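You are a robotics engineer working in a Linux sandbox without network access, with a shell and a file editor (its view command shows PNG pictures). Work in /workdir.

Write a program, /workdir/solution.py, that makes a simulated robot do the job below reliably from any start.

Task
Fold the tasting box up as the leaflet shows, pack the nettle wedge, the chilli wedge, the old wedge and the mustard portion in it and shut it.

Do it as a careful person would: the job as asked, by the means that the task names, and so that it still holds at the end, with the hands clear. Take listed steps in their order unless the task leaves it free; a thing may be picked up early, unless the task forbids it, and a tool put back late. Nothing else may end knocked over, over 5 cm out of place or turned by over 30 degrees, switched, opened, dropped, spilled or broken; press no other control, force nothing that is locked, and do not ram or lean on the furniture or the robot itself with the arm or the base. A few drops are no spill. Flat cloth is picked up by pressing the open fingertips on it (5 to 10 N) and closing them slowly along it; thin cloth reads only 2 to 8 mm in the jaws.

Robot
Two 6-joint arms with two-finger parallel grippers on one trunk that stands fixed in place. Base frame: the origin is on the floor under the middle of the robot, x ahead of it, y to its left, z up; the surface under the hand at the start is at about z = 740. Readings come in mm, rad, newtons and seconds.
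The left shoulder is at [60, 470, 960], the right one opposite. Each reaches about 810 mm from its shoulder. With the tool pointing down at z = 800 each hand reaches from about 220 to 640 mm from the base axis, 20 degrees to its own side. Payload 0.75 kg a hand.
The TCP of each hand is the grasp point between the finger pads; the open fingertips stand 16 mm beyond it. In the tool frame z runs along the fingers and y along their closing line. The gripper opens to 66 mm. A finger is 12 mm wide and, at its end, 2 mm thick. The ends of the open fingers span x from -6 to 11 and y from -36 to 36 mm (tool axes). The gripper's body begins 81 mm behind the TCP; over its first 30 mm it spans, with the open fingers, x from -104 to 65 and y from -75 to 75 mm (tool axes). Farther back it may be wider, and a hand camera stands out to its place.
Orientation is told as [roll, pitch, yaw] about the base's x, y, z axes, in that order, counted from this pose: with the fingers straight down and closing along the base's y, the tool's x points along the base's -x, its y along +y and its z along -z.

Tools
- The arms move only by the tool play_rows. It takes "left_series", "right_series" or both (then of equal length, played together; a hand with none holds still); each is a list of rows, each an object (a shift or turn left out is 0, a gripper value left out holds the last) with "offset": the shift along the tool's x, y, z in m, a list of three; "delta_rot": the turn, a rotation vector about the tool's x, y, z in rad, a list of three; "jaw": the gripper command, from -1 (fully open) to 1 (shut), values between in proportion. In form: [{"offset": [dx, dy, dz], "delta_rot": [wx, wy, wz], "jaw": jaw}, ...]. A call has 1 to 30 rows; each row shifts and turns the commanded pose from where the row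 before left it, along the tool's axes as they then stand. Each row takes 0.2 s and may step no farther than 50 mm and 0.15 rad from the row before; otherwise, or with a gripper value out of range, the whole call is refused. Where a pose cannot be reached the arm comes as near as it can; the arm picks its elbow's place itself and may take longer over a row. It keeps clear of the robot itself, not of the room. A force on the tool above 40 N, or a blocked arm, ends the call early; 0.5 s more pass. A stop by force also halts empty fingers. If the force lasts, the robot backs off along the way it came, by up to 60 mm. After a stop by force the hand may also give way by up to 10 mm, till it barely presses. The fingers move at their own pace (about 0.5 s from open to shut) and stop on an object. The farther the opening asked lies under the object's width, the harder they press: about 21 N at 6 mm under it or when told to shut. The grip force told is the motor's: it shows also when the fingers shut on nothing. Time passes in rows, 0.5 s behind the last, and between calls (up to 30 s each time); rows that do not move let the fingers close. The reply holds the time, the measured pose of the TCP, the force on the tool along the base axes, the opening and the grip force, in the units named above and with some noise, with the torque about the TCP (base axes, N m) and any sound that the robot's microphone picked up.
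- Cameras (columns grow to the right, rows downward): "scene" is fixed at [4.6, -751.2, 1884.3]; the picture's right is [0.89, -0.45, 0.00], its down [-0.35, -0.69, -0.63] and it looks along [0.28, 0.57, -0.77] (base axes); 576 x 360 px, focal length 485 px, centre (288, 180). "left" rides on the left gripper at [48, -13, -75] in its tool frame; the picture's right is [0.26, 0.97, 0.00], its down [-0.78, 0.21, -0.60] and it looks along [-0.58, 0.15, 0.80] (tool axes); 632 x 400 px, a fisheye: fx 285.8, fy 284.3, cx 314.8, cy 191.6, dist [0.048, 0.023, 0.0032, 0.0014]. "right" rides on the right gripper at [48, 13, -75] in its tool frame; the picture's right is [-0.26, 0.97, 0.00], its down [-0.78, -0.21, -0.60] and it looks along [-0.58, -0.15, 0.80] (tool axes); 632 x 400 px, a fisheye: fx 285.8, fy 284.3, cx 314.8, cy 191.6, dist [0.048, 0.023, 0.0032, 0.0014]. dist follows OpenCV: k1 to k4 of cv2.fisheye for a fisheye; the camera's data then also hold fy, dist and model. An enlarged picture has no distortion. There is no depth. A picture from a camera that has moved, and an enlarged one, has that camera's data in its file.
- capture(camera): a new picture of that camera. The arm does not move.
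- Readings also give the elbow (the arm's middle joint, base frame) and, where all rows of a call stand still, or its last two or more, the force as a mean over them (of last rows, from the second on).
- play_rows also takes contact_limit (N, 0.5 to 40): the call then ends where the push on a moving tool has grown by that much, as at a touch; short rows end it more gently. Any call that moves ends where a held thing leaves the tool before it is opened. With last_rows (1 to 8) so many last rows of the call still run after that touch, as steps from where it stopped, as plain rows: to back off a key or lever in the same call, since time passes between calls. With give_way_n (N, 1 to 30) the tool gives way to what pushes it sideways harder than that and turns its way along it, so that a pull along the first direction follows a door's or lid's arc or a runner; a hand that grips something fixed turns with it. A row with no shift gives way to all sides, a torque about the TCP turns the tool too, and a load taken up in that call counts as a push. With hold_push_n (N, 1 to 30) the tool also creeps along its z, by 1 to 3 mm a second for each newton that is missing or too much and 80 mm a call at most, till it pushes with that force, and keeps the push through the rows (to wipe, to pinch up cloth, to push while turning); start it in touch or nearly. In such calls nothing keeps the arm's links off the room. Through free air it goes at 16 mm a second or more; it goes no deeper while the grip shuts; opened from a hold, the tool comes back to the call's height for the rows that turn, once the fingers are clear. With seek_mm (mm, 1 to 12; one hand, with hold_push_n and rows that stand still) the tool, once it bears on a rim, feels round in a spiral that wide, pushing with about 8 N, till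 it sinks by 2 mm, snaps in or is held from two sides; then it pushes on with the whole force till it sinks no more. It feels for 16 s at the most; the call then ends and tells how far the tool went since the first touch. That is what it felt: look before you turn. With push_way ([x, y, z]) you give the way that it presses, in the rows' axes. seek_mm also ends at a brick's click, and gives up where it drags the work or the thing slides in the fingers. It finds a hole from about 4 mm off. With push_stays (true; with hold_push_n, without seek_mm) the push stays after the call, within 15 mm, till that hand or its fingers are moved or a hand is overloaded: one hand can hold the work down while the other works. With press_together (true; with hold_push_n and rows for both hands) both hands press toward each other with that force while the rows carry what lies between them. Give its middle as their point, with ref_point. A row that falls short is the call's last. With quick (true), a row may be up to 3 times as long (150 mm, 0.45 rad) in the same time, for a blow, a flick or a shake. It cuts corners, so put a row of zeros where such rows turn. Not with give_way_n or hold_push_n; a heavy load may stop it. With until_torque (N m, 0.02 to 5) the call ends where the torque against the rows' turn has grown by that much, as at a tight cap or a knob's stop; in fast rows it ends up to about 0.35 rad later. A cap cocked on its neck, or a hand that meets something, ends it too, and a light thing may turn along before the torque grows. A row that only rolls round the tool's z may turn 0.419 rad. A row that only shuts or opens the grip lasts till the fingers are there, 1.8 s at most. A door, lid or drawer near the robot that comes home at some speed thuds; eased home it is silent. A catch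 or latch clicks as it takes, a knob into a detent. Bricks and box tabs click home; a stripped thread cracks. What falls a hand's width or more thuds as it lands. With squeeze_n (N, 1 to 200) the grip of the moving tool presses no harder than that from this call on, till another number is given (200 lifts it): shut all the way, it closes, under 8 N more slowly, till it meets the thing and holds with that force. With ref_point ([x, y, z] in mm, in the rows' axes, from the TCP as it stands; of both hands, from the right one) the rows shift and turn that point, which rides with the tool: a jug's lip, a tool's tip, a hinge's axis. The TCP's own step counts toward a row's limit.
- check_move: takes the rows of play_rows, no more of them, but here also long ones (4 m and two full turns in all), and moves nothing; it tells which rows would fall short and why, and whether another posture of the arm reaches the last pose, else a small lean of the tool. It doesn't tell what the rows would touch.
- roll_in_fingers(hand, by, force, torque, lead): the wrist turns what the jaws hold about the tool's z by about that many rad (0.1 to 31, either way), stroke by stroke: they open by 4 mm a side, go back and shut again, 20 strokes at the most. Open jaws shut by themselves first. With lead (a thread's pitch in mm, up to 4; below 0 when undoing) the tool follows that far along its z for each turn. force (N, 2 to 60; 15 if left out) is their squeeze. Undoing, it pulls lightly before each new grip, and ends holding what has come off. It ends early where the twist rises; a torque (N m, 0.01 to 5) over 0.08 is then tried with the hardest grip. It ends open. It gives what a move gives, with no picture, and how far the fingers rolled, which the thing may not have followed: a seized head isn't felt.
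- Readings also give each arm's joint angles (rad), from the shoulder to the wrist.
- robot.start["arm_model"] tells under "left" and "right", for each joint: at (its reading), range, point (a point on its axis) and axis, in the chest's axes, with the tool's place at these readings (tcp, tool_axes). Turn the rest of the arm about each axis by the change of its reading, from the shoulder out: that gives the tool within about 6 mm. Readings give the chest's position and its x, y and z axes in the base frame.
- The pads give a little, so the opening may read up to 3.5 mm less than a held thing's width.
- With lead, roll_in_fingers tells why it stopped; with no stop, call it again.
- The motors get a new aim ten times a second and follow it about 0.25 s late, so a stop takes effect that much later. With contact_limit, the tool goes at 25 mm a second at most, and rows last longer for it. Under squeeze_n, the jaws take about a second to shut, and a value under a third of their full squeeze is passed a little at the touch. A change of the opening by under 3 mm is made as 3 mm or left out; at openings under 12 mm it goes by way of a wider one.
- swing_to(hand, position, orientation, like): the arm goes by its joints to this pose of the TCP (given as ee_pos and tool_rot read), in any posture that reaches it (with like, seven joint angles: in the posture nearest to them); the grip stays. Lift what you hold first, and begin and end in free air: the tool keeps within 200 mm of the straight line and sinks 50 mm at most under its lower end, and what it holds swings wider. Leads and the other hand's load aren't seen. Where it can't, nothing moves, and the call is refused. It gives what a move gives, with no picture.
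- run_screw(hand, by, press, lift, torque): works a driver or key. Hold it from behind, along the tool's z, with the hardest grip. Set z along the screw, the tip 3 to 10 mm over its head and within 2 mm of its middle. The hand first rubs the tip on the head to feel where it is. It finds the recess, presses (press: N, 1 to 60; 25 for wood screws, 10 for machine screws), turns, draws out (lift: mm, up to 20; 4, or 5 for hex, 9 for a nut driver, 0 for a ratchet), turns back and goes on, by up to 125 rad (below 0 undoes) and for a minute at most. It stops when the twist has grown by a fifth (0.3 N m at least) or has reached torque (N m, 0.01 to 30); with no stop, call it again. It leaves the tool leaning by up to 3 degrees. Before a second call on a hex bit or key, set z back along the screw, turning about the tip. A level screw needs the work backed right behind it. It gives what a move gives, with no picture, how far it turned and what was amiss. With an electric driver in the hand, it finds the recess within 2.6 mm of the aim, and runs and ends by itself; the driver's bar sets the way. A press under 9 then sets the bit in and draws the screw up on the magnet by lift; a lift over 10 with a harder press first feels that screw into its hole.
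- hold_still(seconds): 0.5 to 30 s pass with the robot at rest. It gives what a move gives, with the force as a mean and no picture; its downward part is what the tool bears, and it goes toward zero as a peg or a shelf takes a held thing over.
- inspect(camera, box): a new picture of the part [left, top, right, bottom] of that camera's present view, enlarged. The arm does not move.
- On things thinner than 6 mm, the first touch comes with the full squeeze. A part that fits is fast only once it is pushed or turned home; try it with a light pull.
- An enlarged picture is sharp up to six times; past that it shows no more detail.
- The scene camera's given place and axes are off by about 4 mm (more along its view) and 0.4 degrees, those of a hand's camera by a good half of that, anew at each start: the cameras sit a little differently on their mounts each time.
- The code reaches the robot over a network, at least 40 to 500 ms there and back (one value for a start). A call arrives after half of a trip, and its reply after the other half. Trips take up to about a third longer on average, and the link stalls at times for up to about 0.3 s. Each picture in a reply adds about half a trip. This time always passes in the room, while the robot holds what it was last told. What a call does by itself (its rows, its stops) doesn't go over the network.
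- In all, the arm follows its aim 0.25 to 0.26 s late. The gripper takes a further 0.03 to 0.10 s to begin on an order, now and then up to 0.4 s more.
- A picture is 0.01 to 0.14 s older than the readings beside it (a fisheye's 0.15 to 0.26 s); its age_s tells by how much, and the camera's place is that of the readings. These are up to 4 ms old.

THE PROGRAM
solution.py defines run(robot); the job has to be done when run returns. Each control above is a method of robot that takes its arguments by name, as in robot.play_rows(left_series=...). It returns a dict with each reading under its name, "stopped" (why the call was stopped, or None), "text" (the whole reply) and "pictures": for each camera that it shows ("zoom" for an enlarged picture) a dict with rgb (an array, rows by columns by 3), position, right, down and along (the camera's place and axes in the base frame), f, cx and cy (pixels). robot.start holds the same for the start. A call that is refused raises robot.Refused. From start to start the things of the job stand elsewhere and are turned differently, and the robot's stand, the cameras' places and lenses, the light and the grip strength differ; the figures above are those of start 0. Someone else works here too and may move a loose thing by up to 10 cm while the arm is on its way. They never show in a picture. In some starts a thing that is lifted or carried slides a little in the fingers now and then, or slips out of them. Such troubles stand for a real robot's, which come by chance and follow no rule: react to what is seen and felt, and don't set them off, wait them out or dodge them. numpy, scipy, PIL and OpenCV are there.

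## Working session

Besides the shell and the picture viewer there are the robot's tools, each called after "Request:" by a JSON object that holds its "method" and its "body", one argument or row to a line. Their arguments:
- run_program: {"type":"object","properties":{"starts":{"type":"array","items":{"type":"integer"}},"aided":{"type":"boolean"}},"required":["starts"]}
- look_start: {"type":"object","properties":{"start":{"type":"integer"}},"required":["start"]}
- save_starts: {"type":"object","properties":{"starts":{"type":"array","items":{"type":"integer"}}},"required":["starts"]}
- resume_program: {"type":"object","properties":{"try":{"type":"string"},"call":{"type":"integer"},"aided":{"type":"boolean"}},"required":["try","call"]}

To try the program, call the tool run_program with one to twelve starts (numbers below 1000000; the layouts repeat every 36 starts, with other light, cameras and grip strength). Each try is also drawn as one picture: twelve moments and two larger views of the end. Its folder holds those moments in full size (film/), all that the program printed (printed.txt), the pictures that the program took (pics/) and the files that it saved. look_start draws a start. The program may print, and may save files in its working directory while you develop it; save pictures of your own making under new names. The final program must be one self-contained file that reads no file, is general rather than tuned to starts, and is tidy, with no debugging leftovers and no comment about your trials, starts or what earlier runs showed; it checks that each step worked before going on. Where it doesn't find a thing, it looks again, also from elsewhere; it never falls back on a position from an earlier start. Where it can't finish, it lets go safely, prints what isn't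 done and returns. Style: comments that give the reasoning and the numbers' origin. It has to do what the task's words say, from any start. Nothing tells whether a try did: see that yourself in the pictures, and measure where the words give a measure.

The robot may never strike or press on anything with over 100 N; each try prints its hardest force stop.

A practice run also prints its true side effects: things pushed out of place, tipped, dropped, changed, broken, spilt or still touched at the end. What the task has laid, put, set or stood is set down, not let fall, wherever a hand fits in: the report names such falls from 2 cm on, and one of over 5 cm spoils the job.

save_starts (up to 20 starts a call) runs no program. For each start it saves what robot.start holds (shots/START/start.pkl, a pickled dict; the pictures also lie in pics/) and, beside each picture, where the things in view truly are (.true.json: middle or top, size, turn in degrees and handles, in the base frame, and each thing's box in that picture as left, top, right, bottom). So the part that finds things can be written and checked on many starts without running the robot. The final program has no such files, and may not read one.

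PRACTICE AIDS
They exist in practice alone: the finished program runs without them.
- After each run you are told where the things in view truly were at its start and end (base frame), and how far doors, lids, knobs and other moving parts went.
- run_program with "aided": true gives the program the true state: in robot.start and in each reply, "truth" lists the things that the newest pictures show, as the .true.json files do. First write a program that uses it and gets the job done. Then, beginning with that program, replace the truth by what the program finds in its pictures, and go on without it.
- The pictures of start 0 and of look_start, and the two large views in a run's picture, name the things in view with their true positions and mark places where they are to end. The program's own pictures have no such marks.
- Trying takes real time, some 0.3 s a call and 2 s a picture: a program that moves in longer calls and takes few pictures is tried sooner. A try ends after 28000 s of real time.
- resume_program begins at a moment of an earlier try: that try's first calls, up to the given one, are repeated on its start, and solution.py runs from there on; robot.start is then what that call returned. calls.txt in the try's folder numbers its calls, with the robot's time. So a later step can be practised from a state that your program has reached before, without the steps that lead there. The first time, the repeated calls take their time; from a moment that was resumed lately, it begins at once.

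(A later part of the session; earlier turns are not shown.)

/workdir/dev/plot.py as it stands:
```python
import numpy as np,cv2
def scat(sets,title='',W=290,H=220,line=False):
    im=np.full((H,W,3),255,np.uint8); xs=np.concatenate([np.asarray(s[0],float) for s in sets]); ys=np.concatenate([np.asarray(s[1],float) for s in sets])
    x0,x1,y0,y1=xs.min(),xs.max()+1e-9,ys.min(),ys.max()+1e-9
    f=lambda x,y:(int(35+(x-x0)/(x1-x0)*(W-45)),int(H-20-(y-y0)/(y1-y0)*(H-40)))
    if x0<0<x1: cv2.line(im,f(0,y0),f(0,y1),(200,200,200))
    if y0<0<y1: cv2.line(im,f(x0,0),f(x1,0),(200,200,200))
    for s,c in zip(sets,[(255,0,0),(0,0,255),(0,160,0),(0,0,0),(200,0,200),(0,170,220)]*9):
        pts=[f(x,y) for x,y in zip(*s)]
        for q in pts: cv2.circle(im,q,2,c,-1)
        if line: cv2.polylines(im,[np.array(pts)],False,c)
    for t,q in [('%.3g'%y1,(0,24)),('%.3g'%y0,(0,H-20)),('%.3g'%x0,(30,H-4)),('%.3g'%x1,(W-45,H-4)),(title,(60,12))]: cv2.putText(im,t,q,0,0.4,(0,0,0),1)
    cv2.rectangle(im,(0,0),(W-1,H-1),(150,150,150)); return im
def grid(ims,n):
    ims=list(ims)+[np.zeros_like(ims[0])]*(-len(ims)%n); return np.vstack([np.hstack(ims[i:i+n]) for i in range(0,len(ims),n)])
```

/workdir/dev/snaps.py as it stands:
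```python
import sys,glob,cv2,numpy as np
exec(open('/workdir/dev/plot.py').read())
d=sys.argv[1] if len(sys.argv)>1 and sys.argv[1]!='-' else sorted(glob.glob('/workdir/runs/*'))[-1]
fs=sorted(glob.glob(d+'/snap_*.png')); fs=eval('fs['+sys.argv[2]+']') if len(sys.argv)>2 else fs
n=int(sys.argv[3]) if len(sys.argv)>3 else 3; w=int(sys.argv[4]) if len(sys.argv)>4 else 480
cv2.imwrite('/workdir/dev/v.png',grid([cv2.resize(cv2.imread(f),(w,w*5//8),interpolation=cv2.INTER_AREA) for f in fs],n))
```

```bash
cd /workdir; sed -n '/CHECKPOINT front/,$p' runs/076_start13/log.txt | cut -c1-230; ls runs/076_start13 runs/076_start13/film
```

```text
CHECKPOINT front call 395
SEE 404 [385.4  28.6   0.4] n494 fS=91(90) fBE=85(87) nS=90(90) nBE=89(84) FW=91(90) box [384.0, 29.0, 742.0] 1 t0 nS
SEE 408 [385.3  28.1   0.6] n475 fS=91(90) fBE=86(87) nS=90(90) nBE=88(84) FW=91(90) box [384.0, 29.0, 742.0] 1 t0 nS
   look nettle wedge [653. 306.] [(0.6, 'net', [652.0, 306.0, 8.0]), (0.34, 'old', [738.0, 262.0, 200.0])]
   look nettle wedge [652.5 306.5] [(0.69, 'net', [655.0, 306.0, 8.0])]
   grip 31.2 g5.4 tip [643.5 306.2 742.3] true [642.0, 307.0, 752.0] y8.0 t0
   carried 31.2 tip [481.  370.2 778.9] true [480.0, 371.0, 789.0] y0.0 t1
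   put tip [485.3 370.6 839.1] true [481.0, 371.0, 752.0] y-1.0 t0
SEE 429 [385.4  28.1   0.5] n482 fS=91(90) fBE=86(87) nS=89(90) nBE=88(84) FW=90(90) box [384.0, 29.0, 742.0] 1 t0 nS
   look nettle wedge [490. 370.] [(0.52, 'net', [492.0, 372.0, -2.0])]
   look nettle wedge [492.  371.5] [(0.61, 'net', [493.0, 371.0, -2.0])]
   grip 32.0 g5.3 tip [483.9 372.3 745.1] true [481.0, 373.0, 752.0] y-1.0 t0
   carried 32.0 tip [421.4  64.6 819.3] true [419.0, 64.0, 827.0] y46.0 t0
   put tip [421.8  64.1 840.3] true [419.0, 64.0, 755.0] y46.0 t0
SEE 448 [385.3  28.4   0.5] n478 fS=91(90) fBE=85(87) nS=90(90) nBE=88(84) FW=91(90) box [384.0, 29.0, 741.0] 1 t0 nS
   look nettle wedge [427.5  70.9] [(0.58, 'net', [428.0, 72.0, 45.0])]
SEE 456 [385.2  28.6   0.5] n469 fS=91(90) fBE=86(87) nS=90(90) nBE=88(84) FW=92(90) box [384.0, 29.0, 741.0] 1 t0 nS
   look chilli wedge [590.5 446. ] [(0.78, 'chi', [591.0, 446.0, 232.0])]
   look chilli wedge [591. 446.] [(0.81, 'chi', [590.0, 446.0, 234.0])]
   grip 34.3 g4.0 tip [593.2 451.7 743.7] true [593.0, 455.0, 752.0] y-127.0 t0
   call 476 play_rows [] stopped in row 24 (left hand): the held thing left the tool; the commanded pose is now the measured one
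   lost stopped in row 24 (left hand): the held thing left the tool; the commanded pose is now the measured one
   put tip [396.8 193.2 839. ] true [406.0, 218.0, 752.0] y-179.0 t0
SEE 483 [385.3  28.8   0.5] n465 fS=91(90) fBE=86(87) nS=90(90) nBE=89(84) FW=90(90) box [384.0, 29.0, 741.0] 1 t0 nS
   look chilli wedge [399.  191.3] [(0.86, 'chi', [397.0, 217.0, 181.0])]
   look chilli wedge [397.  217.3] [(0.86, 'chi', [395.0, 217.0, 181.0])]
   grip 33.9 g3.6 tip [403.8 219.6 745.9] true [406.0, 220.0, 752.0] y-179.0 t0
   carried 33.9 tip [348.4  64.8 819.9] true [349.0, 62.0, 826.0] y136.0 t0
   put tip [348.   63.8 840.5] true [349.0, 63.0, 755.0] y136.0 t0
SEE 511 [385.2  28.4   0.5] n478 fS=91(90) fBE=86(87) nS=90(90) nBE=88(84) FW=91(90) box [384.0, 29.0, 741.0] 1 t0 nS
   look chilli wedge [342.5  70.8] [(0.74, 'chi', [344.0, 69.0, 136.0]), (0.38, 'net', [429.0, 72.0, 44.0])]
SEE 519 [385.   28.6   0.4] n481 fS=91(90) fBE=85(87) nS=90(90) nBE=88(84) FW=91(90) box [384.0, 29.0, 741.0] 1 t0 nS
   look old wedge [ 459. -435.] [(0.72, 'old', [460.0, -434.0, 29.0])]
   look old wedge [ 459.5 -434.5] [(0.68, 'old', [461.0, -434.0, 29.0])]
   grip 31.2 g5.7 tip [ 450.9 -437.9  746. ] true [450.0, -438.0, 752.0] y29.0 t0
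   carried 30.8 tip [419.2  -7.3 815.2] true [418.0, -7.0, 822.0] y-44.0 t1
   put tip [421.1  -6.6 839.7] true [418.0, -8.0, 755.0] y-44.0 t0
SEE 547 [385.4  28.5   0.5] n481 fS=91(90) fBE=91(87) nS=90(90) nBE=88(84) FW=91(90) box [384.0, 29.0, 741.0] 1 t0 nS
   look old wedge [427.7 -13.5] [(0.69, 'old', [427.0, -16.0, 317.0])]
SEE 555 [385.3  28.4   0.5] n484 fS=91(90) fBE=91(87) nS=90(90) nBE=88(84) FW=91(90) box [384.0, 29.0, 741.0] 1 t0 nS
   look mustard portion [ 578.5 -346.5] [(0.89, 'mus', [579.0, -346.0, 0.0])]
   look mustard portion [ 579.  -346.5] [(0.89, 'mus', [579.0, -346.0, 0.0])]
   grip 48.0 g5.7 tip [ 577.6 -346.6  743.9] true [577.0, -347.0, 752.0] y-155.0 t0
   carried 48.0 tip [341.5 -14.3 816.1] true [340.0, -14.0, 825.0] y70.0 t1
   put tip [343.8 -15.2 836.9] true [341.0, -15.0, 755.0] y70.0 t0
SEE 581 [385.1  28.6   0.5] n475 fS=91(90) fBE=91(87) nS=90(90) nBE=85(80) FW=91(90) box [384.0, 29.0, 741.0] 1 t0 nS
   look mustard portion [343.2 -14.4] [(0.77, 'mus', [343.0, -15.0, 0.0]), (0.55, 'net', [428.0, 71.0, 45.0]), (0.44, 'chi', [341.0, 70.0, 136.0]), (0.38, 'old', [429.0, -16.0, 317.0])]
CHECKPOINT pack call 585
SEE 594 [403.1 142.8   0. ] n449 fS=91(90) fBE=91(87) nS=92(90) nBE=85(80) FW=93(90) box [403.0, 145.0, 741.0] 0 t0 n
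SEE 603 [405.  146.8   0.2] n450 fS=91(90) fBE=91(87) nS=92(90) nBE=84(80) FW=92(90) box [405.0, 149.0, 741.0] 0 t0 n
  edge: in(-10.6,4.3) out(45.8,0.4) g3 F[-5.1 -0.1 -4.2] nBE=80 fBE=87 IW=89
  top 30: in(-5.8,3.3) out(22.2,18.8) g0 F[  2.4   3.2 -24.8] nBE=80 fBE=87 IW=89 fW=5
  back: in(-5.6,2.7) out(27.7,9.2) g1 F[  7.2   4.9 -16. ] nBE=80 fBE=87 IW=89 fW=5
SEE 629 [407.1 146.5  -0.7] n452 fS=91(90) fBE=90(87) nS=93(90) nBE=82(80) FW=93(90) fW=5(6) box [406.0, 148.0, 741.0] -1 t0 
  edge: in(-11.2,4.3) out(45.3,0.2) g1 F[-5.  -0.4 -4.1] nS=90 fBE=87 IW=89
  top 30: in(-3.5,3.9) out(32.2,24.6) g12 F[ -4.3   0.1 -21.9] nS=90 fBE=87 IW=89 fW=38
  back: in(1.3,5.0) out(37.9,12.8) g11 F[ -0.7   1.  -12.2] nS=90 fBE=87 IW=89 fW=21
SEE 655 [408.5 144.6  -2.2] n455 fS=92(90) fBE=91(87) nS=92(90) nBE=76(80) FW=95(90) fW=15(16) box [408.0, 147.0, 741.0] -2 t0 
  top: in(-90.8,25.5) out(-25.2,19.5) g0 F[-4.  -0.7 -4.5] nBE=80 fBE=87 IW=89 fW=146
  held 159 f5: in(-97.6,21.2) out(-32.0,15.3) g0 F[-2.1 -0.3 -3.9] nBE=80 fBE=87 IW=89 fW=158
SEE 683 [408.3 144.8  -2.2] n436 fS=91(90) fBE=91(87) nS=92(90) nBE=74(80) FW=94(90) fW=95(93) box [408.0, 147.0, 741.0] -2 t0 
  edge: in(-12.8,3.8) out(43.9,-0.3) g3 F[-4.2 -0.9 -4. ] nBE=80 fBE=87 IW=89
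  top 30: in(-0.1,3.3) out(35.9,25.2) g12 F[ -5.6  -1.1 -22.4] nBE=80 fBE=87 IW=89 nW=35
  back: in(0.9,2.7) out(42.0,11.8) g12 F[ -3.4  -2.1 -13.1] nBE=80 fBE=87 IW=89 nW=16
SEE 709 [408.6 144.8  -2.3] n442 fS=91(90) fBE=90(87) nS=92(90) nBE=73(80) FW=94(90) fW=94(93) nW=12(15) box [408.0, 147.0, 741.0] -2 t0 
  top: in(-95.6,24.3) out(-30.2,16.9) g0 F[-3.5 -2.  -6.4] nBE=80 fBE=87 IW=89 nW=153
  held 158 f3: in(-98.4,24.0) out(-32.9,16.6) g0 F[ 1.6  3.4 -0.3] nBE=80 fBE=87 IW=89 nW=156
SEE 737 [408.4 145.3  -2.2] n436 fS=91(90) fBE=90(87) nS=92(90) nBE=72(80) FW=96(90) fW=95(93) nW=92(93) box [408.0, 147.0, 741.0] -2 t0 
  edge: in(-12.7,3.7) out(43.4,-0.2) g3 F[-4.8  1.9 -5. ] nBE=80 fBE=87 IW=89
  top 30: in(-3.1,3.3) out(35.1,26.2) g7 F[ -5.6   2.2 -23.7] nBE=80 fBE=87 IW=89 FL=36
  back: in(1.1,3.3) out(41.7,12.6) g12 F[ -4.6   3.9 -15.6] nBE=80 fBE=87 IW=89 FL=16
SEE 761 [408.8 145.2  -2.2] n448 fS=91(90) fBE=91(87) nS=92(90) nBE=74(80) FW=94(90) fW=95(93) nW=92(93) FL=14(14) box [408.0, 147.0, 741.0] -2 t0 
  top: in(-18.1,29.9) out(-18.1,29.9) g24 F[-3.3 -0.1 -2.5] nBE=80 fBE=87 IW=89 FL=122
  held 125 f3: in(-18.8,30.2) out(-18.8,30.2) g24 F[-1.6 -1.  -1.3] nBE=80 fBE=87 IW=89 FL=123
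SEE 788 [408.5 147.2  -2. ] n453 fS=91(90) fBE=88(87) nS=93(90) nBE=72(80) FW=97(90) fW=95(93) nW=92(93) FL=69(72) box [407.0, 148.0, 741.0] -2 t0 
CHECKPOINT wings call 788
SEE 797 [393.7   8.    0.7] n405 fS=91(90) fBE=90(86) nS=90(90) nBE=82(80) FW=92(90) fW=96(93) nW=91(93) FL=76(72) box [393.0, 8.0, 741.0] 1 t0 nS=
CHECKPOINT back call 797
  brace: in(-10.3,51.7) out(2.7,38.8) g2 F[-1.2 -1.2 -8.3] fBE=86
  lifted: in(225.5,84.1) out(227.8,84.1) g13 F[ 1.6 -2.4  5.5] LID=8 FL=72
  lifted: in(204.8,130.9) out(207.1,131.2) g13 F[-0.5 -1.4  2.9] LID=14 FL=68 TILT2
  lifted: in(172.4,171.5) out(174.6,172.2) g13 F[-0.7 -1.8  2.4] LID=22 FL=63 TILT2
  lifted: in(131.8,204.4) out(133.8,205.3) g14 F[-1.5 -0.3  1.1] LID=35 FL=55 TILT2
  lifted: in(85.4,226.8) out(87.3,228.1) g13 F[-1.8 -0.5  1.5] LID=48 FL=49 TILT4
  lifted: in(34.2,240.2) out(35.9,241.7) g14 F[-1.1 -1.   0.5] LID=59 FL=42 TILT5
  back: in(169.0,171.6) out(171.2,172.2) g14 F[-0.5 -1.6  1.1] LID=33 FL=59 TILT2
  let go: in(135.1,221.7) out(173.6,233.1) g0 F[ 1.3 -4.1  2. ] LID=26 FL=59
  up 27: in(180.2,97.5) out(180.2,97.5) g23 F[-1.  -0.2  0.2] LID=29 FL=59
  up 50: in(116.9,155.1) out(116.9,155.1) g22 F[-1.9  0.8  0.3] LID=46 FL=59
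  up 65: in(56.9,159.4) out(56.9,159.4) g22 F[-1.3 -0.  -0.1] LID=63 FL=59
  up 78: in(13.4,153.4) out(13.4,153.4) g24 F[ 1.4 -2.6  1.1] LID=81 FL=59
  up 90: in(-17.7,153.2) out(-17.7,153.2) g23 F[-5.1 -1.5 -2.3] LID=80 nW=95 FL=59
  lid 25: in(-34.1,150.0) out(-34.1,150.0) g23 F[-2.3 -4.1 -2. ] LID=80 nW=100 fW=101 FL=59
  lid 35: in(-51.9,141.1) out(-51.9,141.1) g23 F[-1.6 -2.7 -2.2] LID=82 nW=104 fW=108 FL=59
  lid 45: in(-66.8,127.8) out(-66.8,127.8) g23 F[-2.6 -0.2 -2.1] fBE=156 LID=90 nW=104 fW=111 FL=59
  lid 55: in(-78.3,114.3) out(-78.3,114.3) g22 F[-1.8 -0.6 -1.8] fBE=161 LID=97 nW=104 fW=110 FL=59
  lid 62: in(-85.1,103.6) out(-85.1,103.6) g23 F[-1.2 -0.9 -1.6] LID=103 nW=104 fW=109 FL=59
  lid 68: in(-90.3,93.3) out(-90.3,93.3) g22 F[ 0.3 -1.9 -1.1] LID=108 nW=101 fW=104 FL=59
  lid 73: in(-93.0,86.3) out(-93.0,86.3) g23 F[-1.6 -0.6 -3.5] LID=110 nW=102 fW=105 FL=59
  lid 78: in(-95.7,81.0) out(-95.7,81.0) g23 F[-3.7  1.1 -6.9] LID=112 nW=106 fW=108 FL=59
  lid 82: in(-100.8,79.4) out(-100.8,79.4) g23 F[-2.3  0.9 -9.2] LID=109 nW=108 fW=111 FL=59
CHECKPOINT horn call 831
   call 832 play_rows [] stopped in row 8 (left hand): the held thing left the tool; the commanded pose is now the measured one
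  horn out: in(-104.3,77.1) out(-104.3,77.1) g23 F[ 1.9 -0.4 -6. ] fBE=172 LID=112 nW=107 fW=110 FL=59
  pressed: in(-105.2,75.1) out(-105.2,75.1) g23 F[ -9.8   7.5 -27.3] fBE=171 LID=113 nW=110 fW=114 FL=59
  free: in(-97.0,139.4) out(-97.0,139.4) g23 F[-5.9  3.1 -4.4] LID=101 nW=100 fW=100 FL=59
CHECKPOINT shut call 838
1712.6  0 t0 nS=89 fS=90? nFE=90 fFE=90 nBE=80? fBE=171? FW=90 WT=90 IW=89 LID=69 nW=93 fW=93 FL=73
1723.5  0 t0 nS=89 fS=90? nFE=90 fFE=90 nBE=80? fBE=171? FW=90 WT=90 IW=89 LID=69 nW=93 fW=93 FL=73
1734.5  0 t0 nS=89 fS=90? nFE=90 fFE=90 nBE=80? fBE=171? FW=90 WT=90 IW=89 LID=69 nW=93 fW=93 FL=73
runs/076_start13:
calls.txt
ck_back.pkl
ck_ears.pkl
ck_edge.pkl
ck_front.pkl
ck_horn.pkl
ck_pack.pkl
ck_prepare.pkl
ck_shut.pkl
ck_sides.pkl
ck_wings.pkl
film
film.png
log.txt
pics
printed.txt
see_0105.pkl
see_0114.pkl
see_0136.pkl
see_0162.pkl
see_0200.pkl
see_0223.pkl
see_0259.pkl
see_0278.pkl
see_0306.pkl
see_0327.pkl
see_0348.pkl
see_0395.pkl
see_0404.pkl
see_0408.pkl
see_0429.pkl
see_0448.pkl
see_0456.pkl
see_0483.pkl
see_0511.pkl
see_0519.pkl
see_0547.pkl
see_0555.pkl
see_0581.pkl
see_0594.pkl
see_0603.pkl
see_0629.pkl
see_0655.pkl
see_0683.pkl
see_0709.pkl
see_0737.pkl
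see_0761.pkl
see_0788.pkl
see_0797.pkl
snap_0822.png
snap_0827.png
snap_0831.png
snap_0841.png
snap_0843.png
snap_0845.png
solution.py

runs/076_start13/film:
00_0s.png
01_48s.png
02_92s.png
03_160s.png
04_259s.png
05_411s.png
06_627s.png
07_783s.png
08_964s.png
09_1189s.png
10_1464s.png
11_1735s.png
```

```bash
cd /workdir; sed -n '/CHECKPOINT wings/,$p' runs/076_start21/log.txt | cut -c1-200; echo; cat runs/071_start12/log.txt | cut -c1-200 | head -40; python3 dev/snaps.py runs/076_start13 0:6 3 500
```

```text
CHECKPOINT wings call 712
SEE 721 [394.9   7.7   0.4] n392 fS=91(90) fBE=91(87) nS=90(89) nBE=83(80) FW=90(90) fW=94(93) nW=96(94) FL=78(72) box [388.0, 8.0, 741.0] 0 t0 nS=
CHECKPOINT back call 721
  brace: in(-8.8,51.5) out(4.4,38.6) g1 F[-3.  -1.9 -9.2] fBE=87
  lifted: in(222.9,83.6) out(225.1,83.6) g14 F[ 2.5 -0.4  3.2] LID=8 FL=73
  lifted: in(204.7,127.0) out(206.9,127.3) g15 F[ 0.2 -0.6  4.4] LID=13 FL=70 TILT2
  lifted: in(174.1,168.3) out(176.2,168.9) g14 F[-0.6 -0.5  1.8] LID=22 FL=64 TILT2
  lifted: in(133.1,199.8) out(135.1,200.7) g14 F[ 0.8 -1.9  2.9] LID=36 FL=57 TILT2
  lifted: in(88.5,222.9) out(90.3,224.1) g14 F[ 0.5 -1.5  2.6] LID=49 FL=50 TILT3
  lifted: in(38.4,236.7) out(40.1,238.1) g15 F[ 2.2 -2.3  1.8] LID=61 FL=43 TILT5
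  back: in(167.9,167.8) out(170.0,168.4) g14 F[ 1.  -0.1  1.2] LID=34 FL=60 TILT2
  let go: in(130.6,217.0) out(169.2,228.7) g0 F[ 2.  -2.   1.8] LID=27 FL=60
  up 27: in(178.3,97.0) out(178.3,97.0) g25 F[ 0.7 -0.5  1.5] LID=30 FL=60
  up 50: in(114.1,156.4) out(114.1,156.4) g24 F[ 1.  -0.6  0.5] LID=49 FL=60
  up 65: in(55.6,160.7) out(55.6,160.7) g25 F[-0.7  0.  -0.8] LID=67 FL=60
  up 78: in(12.9,152.7) out(12.9,152.7) g24 F[ 2.2 -2.6  1.8] LID=85 FL=60
  up 90: in(-17.7,151.7) out(-17.7,151.7) g25 F[-2.8 -3.5 -0.3] LID=82 FL=60
  lid 25: in(-34.5,148.3) out(-34.5,148.3) g25 F[-1.3 -4.3 -0.7] LID=81 nW=100 fW=101 FL=60
  lid 35: in(-52.9,141.1) out(-52.9,141.1) g24 F[ 2.5 -5.8 -0. ] fBE=150 LID=82 nW=104 fW=107 FL=60
  lid 45: in(-69.0,128.1) out(-69.0,128.1) g25 F[ 2.4 -3.4  0.3] fBE=157 LID=89 nW=104 fW=109 FL=60
  lid 55: in(-79.7,114.6) out(-79.7,114.6) g24 F[ 0.6 -2.1 -0.6] fBE=161 LID=96 nW=104 fW=109 FL=60
  lid 62: in(-86.5,104.0) out(-86.5,104.0) g24 F[ 1.3 -2.6 -0.4] LID=102 nW=104 fW=108 FL=60
  lid 68: in(-90.7,94.0) out(-90.7,94.0) g25 F[ 0.4 -1.8 -1.4] LID=107 nW=102 fW=103 FL=60
  lid 73: in(-94.2,86.5) out(-94.2,86.5) g25 F[ 0.1 -1.5 -2.7] LID=111 nW=102 fW=104 FL=60
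  lid 78: in(-96.5,80.8) out(-96.5,80.8) g25 F[-2.  -0.  -5.9] LID=113 nW=106 fW=108 FL=60
  lid 82: in(-100.2,79.5) out(-100.2,79.5) g25 F[-2.8  1.  -9.7] LID=111 nW=107 fW=111 FL=60
CHECKPOINT horn call 757
   call 758 play_rows [] stopped in row 8 (left hand): the held thing left the tool; the commanded pose is now the measured one
  horn out: in(-107.4,77.2) out(-107.4,77.2) g25 F[ 6.2 -2.5 -3.6] fBE=172 LID=119 nW=109 fW=112 FL=60
  pressed: in(-108.3,71.1) out(-108.3,71.1) g25 F[ -1.7   3.  -20.8] fBE=172 LID=122 nW=120 fW=125 FL=60
  free: in(-98.7,137.9) out(-98.7,137.9) g25 F[-3.2  1.8 -2.6] fBE=167 LID=104 nW=100 fW=100 FL=60
CHECKPOINT shut call 764
1555.2  0 t0 nS=89 fS=89? nFE=90 fFE=90 nBE=80? fBE=167? FW=90 WT=87 IW=92 LID=76 nW=94 fW=93 FL=73
1566.1  0 t0 nS=89 fS=89? nFE=90 fFE=90 nBE=80? fBE=167? FW=90 WT=87 IW=92 LID=76 nW=94 fW=93 FL=73
1577.1  0 t0 nS=89 fS=89? nFE=90 fFE=90 nBE=80? fBE=167? FW=90 WT=87 IW=92 LID=76 nW=94 fW=93 FL=73

  lifted: in(226.0,82.1) out(228.2,82.2) g14 F[ 0.3  1.8 -2.1] fBE=85 BW=10 LID=7 FL=74
  lifted: in(205.7,125.8) out(207.9,126.1) g14 F[-0.3  2.5 -2. ] fBE=85 BW=18 LID=12 FL=69
  lifted: in(178.8,162.3) out(180.9,162.9) g14 F[-0.8  1.5  0.5] fBE=85 BW=27 LID=14 FL=66
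  lifted: in(144.3,194.5) out(146.3,195.4) g14 F[-2.2  2.6 -0. ] fBE=86 BW=38 LID=15 FL=62
  lifted: in(103.3,220.2) out(105.3,221.4) g14 F[-2.7  2.6 -0.8] fBE=87 BW=49 LID=15 FL=59
  lifted: in(56.7,237.6) out(58.6,239.1) g13 F[-0.9  0.7 -1.6] BW=60 LID=17 FL=54
  back: in(177.6,164.8) out(179.9,165.4) g13 F[-2.5  2.8 -3.8] fBE=86 BW=33 LID=7 FL=67
  let go: in(142.9,215.7) out(181.6,226.9) g0 F[-0.8  1.6 -1. ] fBE=86 BW=21 FL=67
box [406.0, 34.0, 741.0] 0 t0 nS=89 fS=90 nBE=83 fBE=86 FW=90 WT=81 IW=98 BW=21 LID=7? nW=92 fW=91? FL=67
CHECKPOINT raised call 548
  brace: in(-10.0,51.7) out(3.2,38.7) g2 F[-0.5 -0.1 -4.4] fBE=86 LID=3 FL=67
  up 26: in(180.7,96.8) out(180.7,96.8) g24 F[-0.3 -0.9 -0.7] BW=28 LID=5 FL=67
  up 50: in(123.5,163.7) out(123.5,163.7) g24 F[-1.   0.3 -0.8] BW=45 LID=9 FL=67
  up 63: in(78.2,179.2) out(78.2,179.2) g24 F[-1.3  0.3 -1. ] BW=57 LID=12 FL=67
  up 72: in(40.1,149.2) out(40.1,149.2) g25 F[ 0.6 -0.8  0.3] fBE=86 BW=35 LID=6 fW=91 TILT26
  up 78: in(22.7,103.2) out(22.7,103.2) g24 F[-2.7  0.2 -1.3] fBE=87 BW=50 LID=5 fW=91 TILT17
  up 90: in(3.7,99.4) out(3.7,99.4) g24 F[-3.8  0.1 -1.2] BW=75 LID=5 fW=91 TILT14
  lid 15: in(-11.6,99.0) out(-11.6,99.0) g24 F[-1.6 -0.5 -0.4] BW=90 LID=5 fW=91 TILT14
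  lid 25: in(-13.7,96.0) out(-13.7,96.0) g24 F[-5.5  0.2 -2.1] BW=90 LID=5 fW=91 TILT13
  lid 35: in(-15.8,92.2) out(-15.8,92.2) g24 F[-10.1   2.   -4.9] BW=90 LID=5 fW=91 TILT12
  lid 45: in(-16.2,85.6) out(-16.2,85.6) g24 F[-12.2   1.5  -5.1] BW=90 LID=5 fW=91 TILT10
  lid 55: in(-16.1,78.5) out(-16.1,78.5) g24 F[-14.5   1.7  -6. ] BW=90 LID=5 fW=91 TILT8
  lid 65: in(-22.9,78.5) out(-22.9,78.5) g24 F[-23.    3.2  -9.1] fBE=101 BW=91 LID=5 fW=91 TILT8
  lid 72: in(-28.3,74.4) out(-28.3,74.4) g24 F[-25.9   1.8  -9.5] fBE=113 BW=91 LID=5 fW=91 TILT6
  lid 78: in(-27.9,64.0) out(-27.9,64.0) g24 F[-26.4   1.8  -8.9] fBE=115 BW=91 LID=8 fW=91 TILT3
  lid 84: in(-28.4,54.2) out(-28.4,54.2) g24 F[-25.8   1.2  -8. ] fBE=115 BW=91 LID=11 fW=91
   call 572 play_rows [] stopped in row 14 (left hand): the held thing left the tool; the commanded pose is now the measured one
  horn out: in(-78.2,60.8) out(-78.2,60.8) g24 F[ 0.1  0.1 -1.2] fBE=87 BW=50 LID=6 fW=91 FL=67
  pressed: in(-71.7,40.9) out(-71.7,40.9) g24 F[-3.1  2.1 -5.4] fBE=87 BW=47 LID=6 fW=91 FL=67
  free: in(-80.3,135.6) out(-80.3,135.6) g24 F[-0.2  0.4 -0. ] fBE=87 BW=47 LID=5 fW=91 FL=67
1118.2 {'lid': 4.3, 'back wall': 38.7, 'lid flap': 67.2}
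1133.9 {'lid': 4.3, 'back wall': 38.7, 'lid flap': 67.2}
1149.7 {'lid': 4.3, 'back wall': 38.7, 'lid flap': 67.2}
```

View /workdir/dev/v.png

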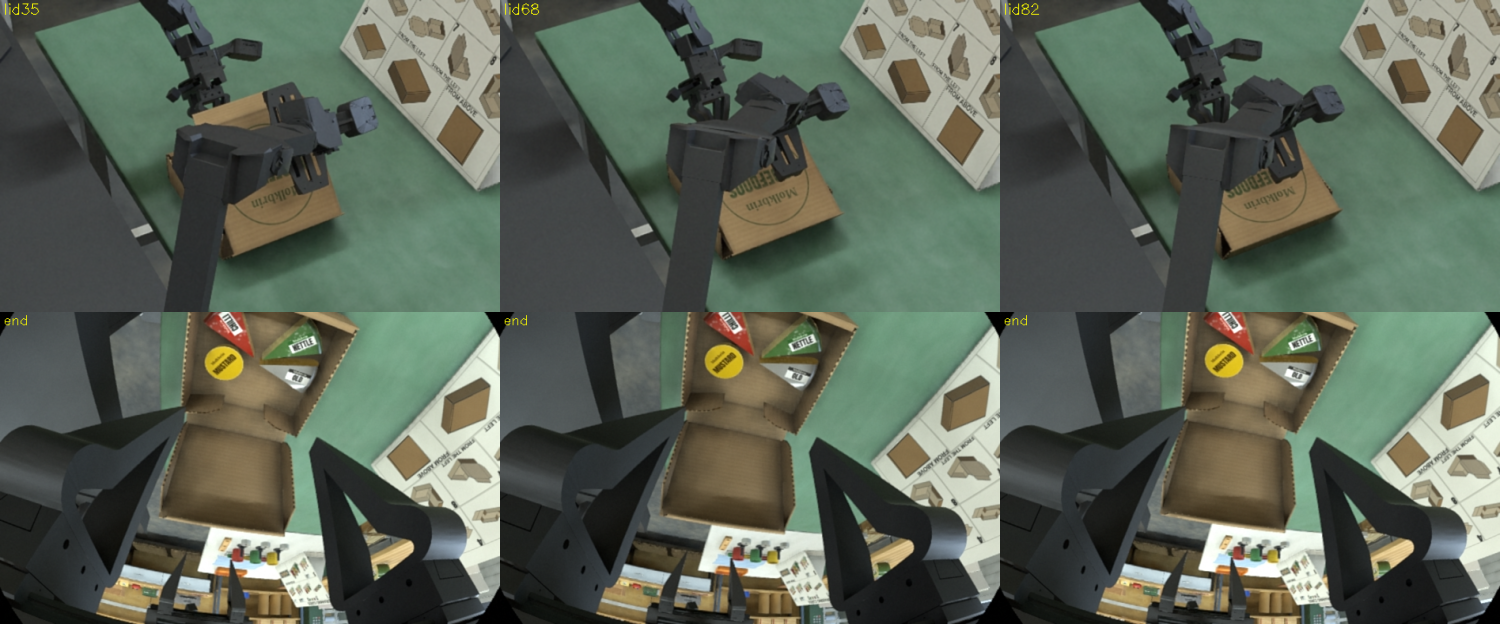

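```bash
cd /workdir; cat runs/076_start0/log.txt | cut -c1-200 | tail -62; echo; sed -n '/CHECKPOINT ears/,/CHECKPOINT front/p' runs/076_start21/log.txt | cut -c1-200; grep -c lost runs/076_start21/log.txt
```

```text
SEE 152 [397.6  65.1   0.6] n385  box [399.0, 62.0, 742.0] 1 t0 
CHECKPOINT prepare call 152
  edge: in(-11.1,4.5) out(54.7,-0.1) g0 F[-6.3  1.3 -3. ] 
  top 30: in(-10.9,3.2) out(25.2,23.2) g0 F[  6.9  -4.2 -27.5] 
  back: in(-10.5,2.6) out(30.9,10.2) g3 F[ 10.   -5.  -17.2] 
SEE 177 [398.5  65.2   0.7] n381 fS=3(2) box [399.0, 62.0, 742.0] 1 t0 fS
  edge: in(-11.3,4.2) out(54.6,-0.4) g0 F[-5.6  0.5 -3.4] 
  top 30: in(-4.5,4.0) out(38.7,28.6) g6 F[ -1.5  -1.6 -24. ] fS=32
  back: in(1.0,4.4) out(44.7,13.5) g7 F[  0.5  -1.4 -12.5] fS=14
SEE 203 [394.7  66.3   2.3] n380 fS=10(10) box [395.0, 64.0, 742.0] 2 t0 fS
  top: in(-94.3,35.2) out(-28.6,29.5) g0 F[-4.1 -0.2 -7.1] fS=136
  held 155 f8: in(-100.3,28.4) out(-34.6,22.1) g1 F[-4.9  0.1 -5.9] fS=149 fFE=-43 fBE=-43
SEE 236 [393.8  66.6   2.3] n447 fS=90(89) fFE=-27(-27) fBE=-27(-27) box [394.0, 64.0, 742.0] 2 t0 fS
  edge: in(-12.1,5.3) out(53.7,0.3) g1 F[-4.7  0.1 -4.6] 
  top 30: in(-7.0,3.5) out(41.6,32.1) g8 F[ -2.9   0.3 -23. ] nS=37
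  back: in(1.9,3.4) out(50.4,14.2) g13 F[ -2.8   1.7 -13.5] nS=14
SEE 256 [394.9  67.4   1.9] n428 fS=90(89) fFE=-28(-27) fBE=-27(-27) nS=16(14) box [396.0, 65.0, 742.0] 2 t0 nS
  top: in(-99.8,34.3) out(-34.2,27.7) g1 F[ -7.3   5.8 -12.7] nS=142 nFE=-13 nBE=-12
  held 154 f14: in(-103.5,28.1) out(-37.8,21.9) g0 F[ -5.   -1.3 -10. ] nS=151 nFE=-46 nBE=-46
SEE 293 [396.5  68.6   1.7] n470 fS=91(89) fFE=-26(-27) fBE=-26(-27) nS=89(90) nFE=-22(-22) nBE=-22(-22) box [397.0, 66.0, 742.0] 2 t0 nS
CHECKPOINT sides call 293
  round: in(26.5,2.9) out(74.0,17.4) g0 F[ 0.6  0.9 -0.9] fS=80 fBE=157
  round: in(-69.0,17.0) out(-21.5,2.6) g0 F[-1.4  0.1  0.2] nS=82 fS=80 nBE=152 fBE=87
SEE 313 [396.1  67.9   1.8] n452 fS=82(80) fFE=-26(-27) fBE=87(87) nS=82(82) nFE=-21(-22) nBE=83(84) box [397.0, 66.0, 742.0] 2 t0 nS
  round: in(26.1,3.0) out(73.8,17.1) g0 F[ 2.7 -3.3 -3.1] fFE=157
  round: in(-67.3,17.5) out(-19.8,3.0) g0 F[-1.8 -2.3 -1.2] nFE=150 fFE=87
  nudge: in(27.4,39.5) out(93.2,34.0) g0 F[-3.   2.   2.3] fS=90 nFE=84 fFE=87
  nudge: in(-91.9,32.2) out(-26.0,37.0) g1 F[ 0.5 -0.2  1.8] nS=92 fS=90 nFE=84 fFE=87
SEE 339 [396.3  69.6   1.7] n472 fS=91(90) fFE=99(87) fBE=87(87) nS=90(90) nFE=84(84) nBE=79(84) box [397.0, 67.0, 742.0] 2 t0 nS
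CHECKPOINT ears call 339
  edge: in(74.6,5.9) out(110.8,0.7) g6 F[-10.3   0.   -4.3] fFE=87 nBE=84
  top: in(34.8,57.7) out(66.4,69.8) g0 F[ 0.9 -0.3 -1. ] fFE=87 nBE=84
SEE 352 [396.4  69.1   1.8] n463 fS=91(90) fFE=99(87) fBE=86(87) nS=90(90) nFE=83(84) nBE=78(84) FW=-0(1) box [397.0, 67.0, 742.0] 2 t0 nS
  edge: in(74.4,5.8) out(111.0,0.6) g7 F[-10.8  -1.3  -5.6] fFE=87 nBE=84
  top: in(35.0,58.6) out(66.5,70.7) g0 F[ 0.2 -1.7 -2.9] fFE=87 nBE=84
SEE 370 [396.6  69.8   1.6] n460 fS=91(90) fFE=100(87) fBE=85(87) nS=89(90) nFE=83(84) nBE=78(84) FW=-0(0) box [397.0, 67.0, 742.0] 2 t0 nS
  edge: in(73.9,5.7) out(110.4,0.5) g7 F[-10.8  -2.1  -6.1] fFE=87 nBE=84
  top: in(34.0,58.8) out(65.6,70.8) g0 F[ 0.5 -1.8 -3.1] fFE=87 nBE=84 WT=3
SEE 384 [396.7  69.5   1.6] n464 fS=91(90) fFE=100(87) fBE=84(87) nS=89(90) nFE=83(84) nBE=78(84) FW=0(0) box [397.0, 66.0, 742.0] 2 t0 nS
  edge: in(73.8,5.8) out(110.3,0.6) g5 F[-10.3  -1.   -5.1] fFE=87 nBE=84 fBE=87 WT=3
  top: in(44.3,60.8) out(76.6,73.5) g2 F[-4.   0.8 -5.5] fFE=87 nBE=84 fBE=87 FW=26 WT=24 IW=14
SEE 401 [395.9  68.8   1.8] n447 fS=91(90) fFE=98(87) fBE=85(87) nS=91(90) nFE=84(84) nBE=78(84) FW=10(7) box [397.0, 66.0, 742.0] 2 t0 nS
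CHECKPOINT edge call 401
  up: in(-6.5,102.6) out(42.8,64.0) g0 F[-2.6 -0.5 -0.5] nS=87 nFE=89 fFE=89 nBE=84 FW=84 WT=17 IW=7
  over: in(-50.4,42.9) out(4.1,32.7) g0 F[-0.4  0.6 -2.5] nFE=90 fFE=90 nBE=84 FW=90 WT=93 IW=12
   call 417 play_rows [] stopped in row 1 (left hand): the held thing left the tool; the commanded pose is now the measured one
   call 421 play_rows [] stopped in row 1 (left hand): the held thing left the tool; the commanded pose is now the measured one
  down: in(-29.1,12.7) out(2.4,12.8) g1 F[ -0.7  -0.4 -11.9] nFE=90 fFE=90 nBE=84 FW=89 WT=97 IW=56
  w30: in(-26.8,12.0) out(2.2,12.2) g5 F[-0.1 -0.3  2.5] nFE=90 fFE=90 nBE=84 FW=89 WT=97 IW=59
   call 427 play_rows [] stopped in row 1 (left hand): the held thing left the tool; the commanded pose is now the measured one
  w26: in(-24.2,15.8) out(1.8,15.8) g2 F[-1.4 -1.5 -2.3] nFE=90 fFE=90 nBE=84 FW=89 WT=96 IW=61
  w22: in(-21.3,15.6) out(1.9,15.5) g5 F[-0.7 -1.  -1.6] nFE=90 fFE=90 nBE=84 FW=89 WT=96 IW=64
  w18: in(-20.5,15.8) out(1.8,15.6) g13 F[ 0.6 -0.3 -0.7] nFE=90 fFE=90 nBE=84 FW=89 WT=94 IW=67
  w14: in(-18.9,16.1) out(1.8,15.9) g18 F[ 1.3 -0.  -0.5] nFE=90 fFE=90 nBE=84 FW=89 WT=89 IW=74
  w10: in(-16.1,16.2) out(1.8,16.0) g16 F[ 1.6  0.  -0.4] nFE=90 fFE=90 nBE=84 FW=89 WT=81 IW=86
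  pinch: in(-15.7,16.2) out(1.8,16.0) g15 F[ 0.6 -0.6 -3.2] nFE=90 fFE=90 nBE=84 FW=89 WT=80 IW=88
  home 30: in(-15.8,13.8) out(1.7,13.6) g15 F[  1.6   1.5 -26. ] nFE=90 fFE=90 nBE=84 FW=89 WT=79 IW=90
  top 0: in(-6.2,57.5) out(-6.2,57.4) g0 F[ 0.6  0.1 -1.1] nFE=87 fFE=87 nBE=84 FW=51 WT=62 IW=57
  top 8: in(-6.2,56.6) out(-6.2,56.5) g0 F[ 1.7  1.1 -7.2] nFE=88 fFE=88 nBE=84 FW=51 WT=62 IW=58
  top 16: in(-6.5,56.4) out(-6.4,56.3) g0 F[  1.8   1.1 -14.9] nFE=88 fFE=88 nBE=84 FW=51 WT=62 IW=59
  top 24: in(-6.5,56.2) out(-6.4,56.1) g0 F[  1.9   1.2 -22.6] nFE=88 fFE=88 nBE=84 FW=52 WT=58 IW=62
EXC Trouble("the inner wall's tabs have not clicked home") [('run', 1941), ('front', 1767)]

CHECKPOINT ears call 298
  edge: in(75.6,4.9) out(111.0,-0.1) g6 F[-11.   -1.6  -4.9] nBE=80
  top: in(35.0,60.0) out(66.5,72.0) g0 F[-0.5 -1.8 -4.9] nBE=80
SEE 316 [397.   64.9  -1.3] n477 fS=90(88) fFE=86(85) fBE=89(87) nS=90(90) nFE=83(84) nBE=86(80) FW=0(1) box [390.0, 65.0, 742.0] -1 t0 n
  edge: in(75.7,4.2) out(111.3,-0.8) g7 F[-10.2   0.3  -2.1] nBE=80
  top: in(46.0,58.8) out(78.0,71.7) g2 F[-4.3  2.3 -2.6] nBE=80 FW=24 WT=25 IW=14
SEE 334 [397.4  65.3  -1.3] n446 fS=90(88) fFE=86(85) fBE=90(87) nS=90(90) nFE=83(84) nBE=86(80) FW=10(6) box [390.0, 66.0, 742.0] -1 t0 n
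CHECKPOINT edge call 334
  up: in(-7.7,103.3) out(41.8,64.5) g0 F[-1.2  0.3 -0. ] nFE=89 fFE=89 nBE=80 fBE=87 FW=83 WT=21 IW=7
  over: in(-51.7,40.8) out(3.3,30.8) g0 F[2.2 2.9 1.7] nFE=90 fFE=90 nBE=80 fBE=87 FW=90 WT=94 IW=12
   call 347 play_rows [] stopped in row 1 (left hand): the held thing left the tool; the commanded pose is now the measured one
  down: in(-29.6,10.0) out(1.8,10.0) g1 F[ 1.8  2.5 -6.3] nFE=90 fFE=90 nBE=80 fBE=87 FW=90 WT=97 IW=56
  w30: in(-27.5,8.6) out(1.8,8.7) g2 F[1.  0.9 4.3] nFE=90 fFE=90 nBE=80 fBE=87 FW=90 WT=97 IW=59
   call 353 play_rows [] stopped in row 1 (left hand): the held thing left the tool; the commanded pose is now the measured one
  w26: in(-23.1,11.9) out(1.9,11.8) g3 F[-0.1  0.5  0.4] nFE=90 fFE=90 nBE=80 fBE=87 FW=89 WT=96 IW=63
  w22: in(-21.9,11.9) out(1.6,11.8) g10 F[1.  1.1 1.3] nFE=90 fFE=90 nBE=80 fBE=87 FW=89 WT=94 IW=67
  w18: in(-19.5,11.9) out(1.6,11.8) g18 F[1.8 1.8 2. ] nFE=90 fFE=90 nBE=80 fBE=87 FW=89 WT=88 IW=76
  w14: in(-14.9,12.1) out(1.7,12.1) g16 F[1.3 1.4 1.2] nFE=90 fFE=90 nBE=80 fBE=87 FW=89 WT=77 IW=93
   call 360 play_rows [] stopped in row 1 (left hand): the held thing left the tool; the commanded pose is now the measured one
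   call 363 play_rows ['heard: click, click'] None
  w10: in(-7.6,12.9) out(2.7,12.9) g1 F[-0.8 -0.1 -1.4] nFE=90 fFE=90 nBE=80 fBE=87 FW=90 WT=80 IW=99
  pinch: in(-6.5,12.8) out(1.9,12.8) g26 F[-1.8 -0.9 -4.2] nFE=90 fFE=90 nBE=80 fBE=87 FW=90 WT=81 IW=99
  home 10: in(-6.5,12.8) out(1.9,12.9) g26 F[ 0.   0.1 -9.9] nFE=90 fFE=90 nBE=80 fBE=87 FW=90 WT=81 IW=99
  top 0: in(-5.4,56.9) out(-5.4,56.8) g0 F[ 0.5  0.2 -0.4] nFE=90 fFE=90 nBE=80 fBE=87 FW=90 WT=81 IW=98
  top 8: in(-5.3,56.2) out(-5.3,56.1) g0 F[ 0.4  0.1 -7.8] nFE=90 fFE=90 nBE=80 fBE=87 FW=90 WT=81 IW=98
  top 16: in(-5.4,55.5) out(-5.3,55.4) g0 F[  0.8   0.5 -14.8] nFE=90 fFE=90 nBE=80 fBE=87 FW=90 WT=87 IW=92
  top 24: in(-5.8,55.1) out(-5.7,55.0) g0 F[  0.9   0.7 -22.3] nFE=90 fFE=90 nBE=80 fBE=87 FW=90 WT=91 IW=88
SEE 381 [399.1  68.4  -1.8] n490 fS=91(90) fBE=89(87) nS=90(90) nBE=85(80) FW=90(90) box [392.0, 68.0, 742.0] -2 t0 n
CHECKPOINT front call 381
0
```

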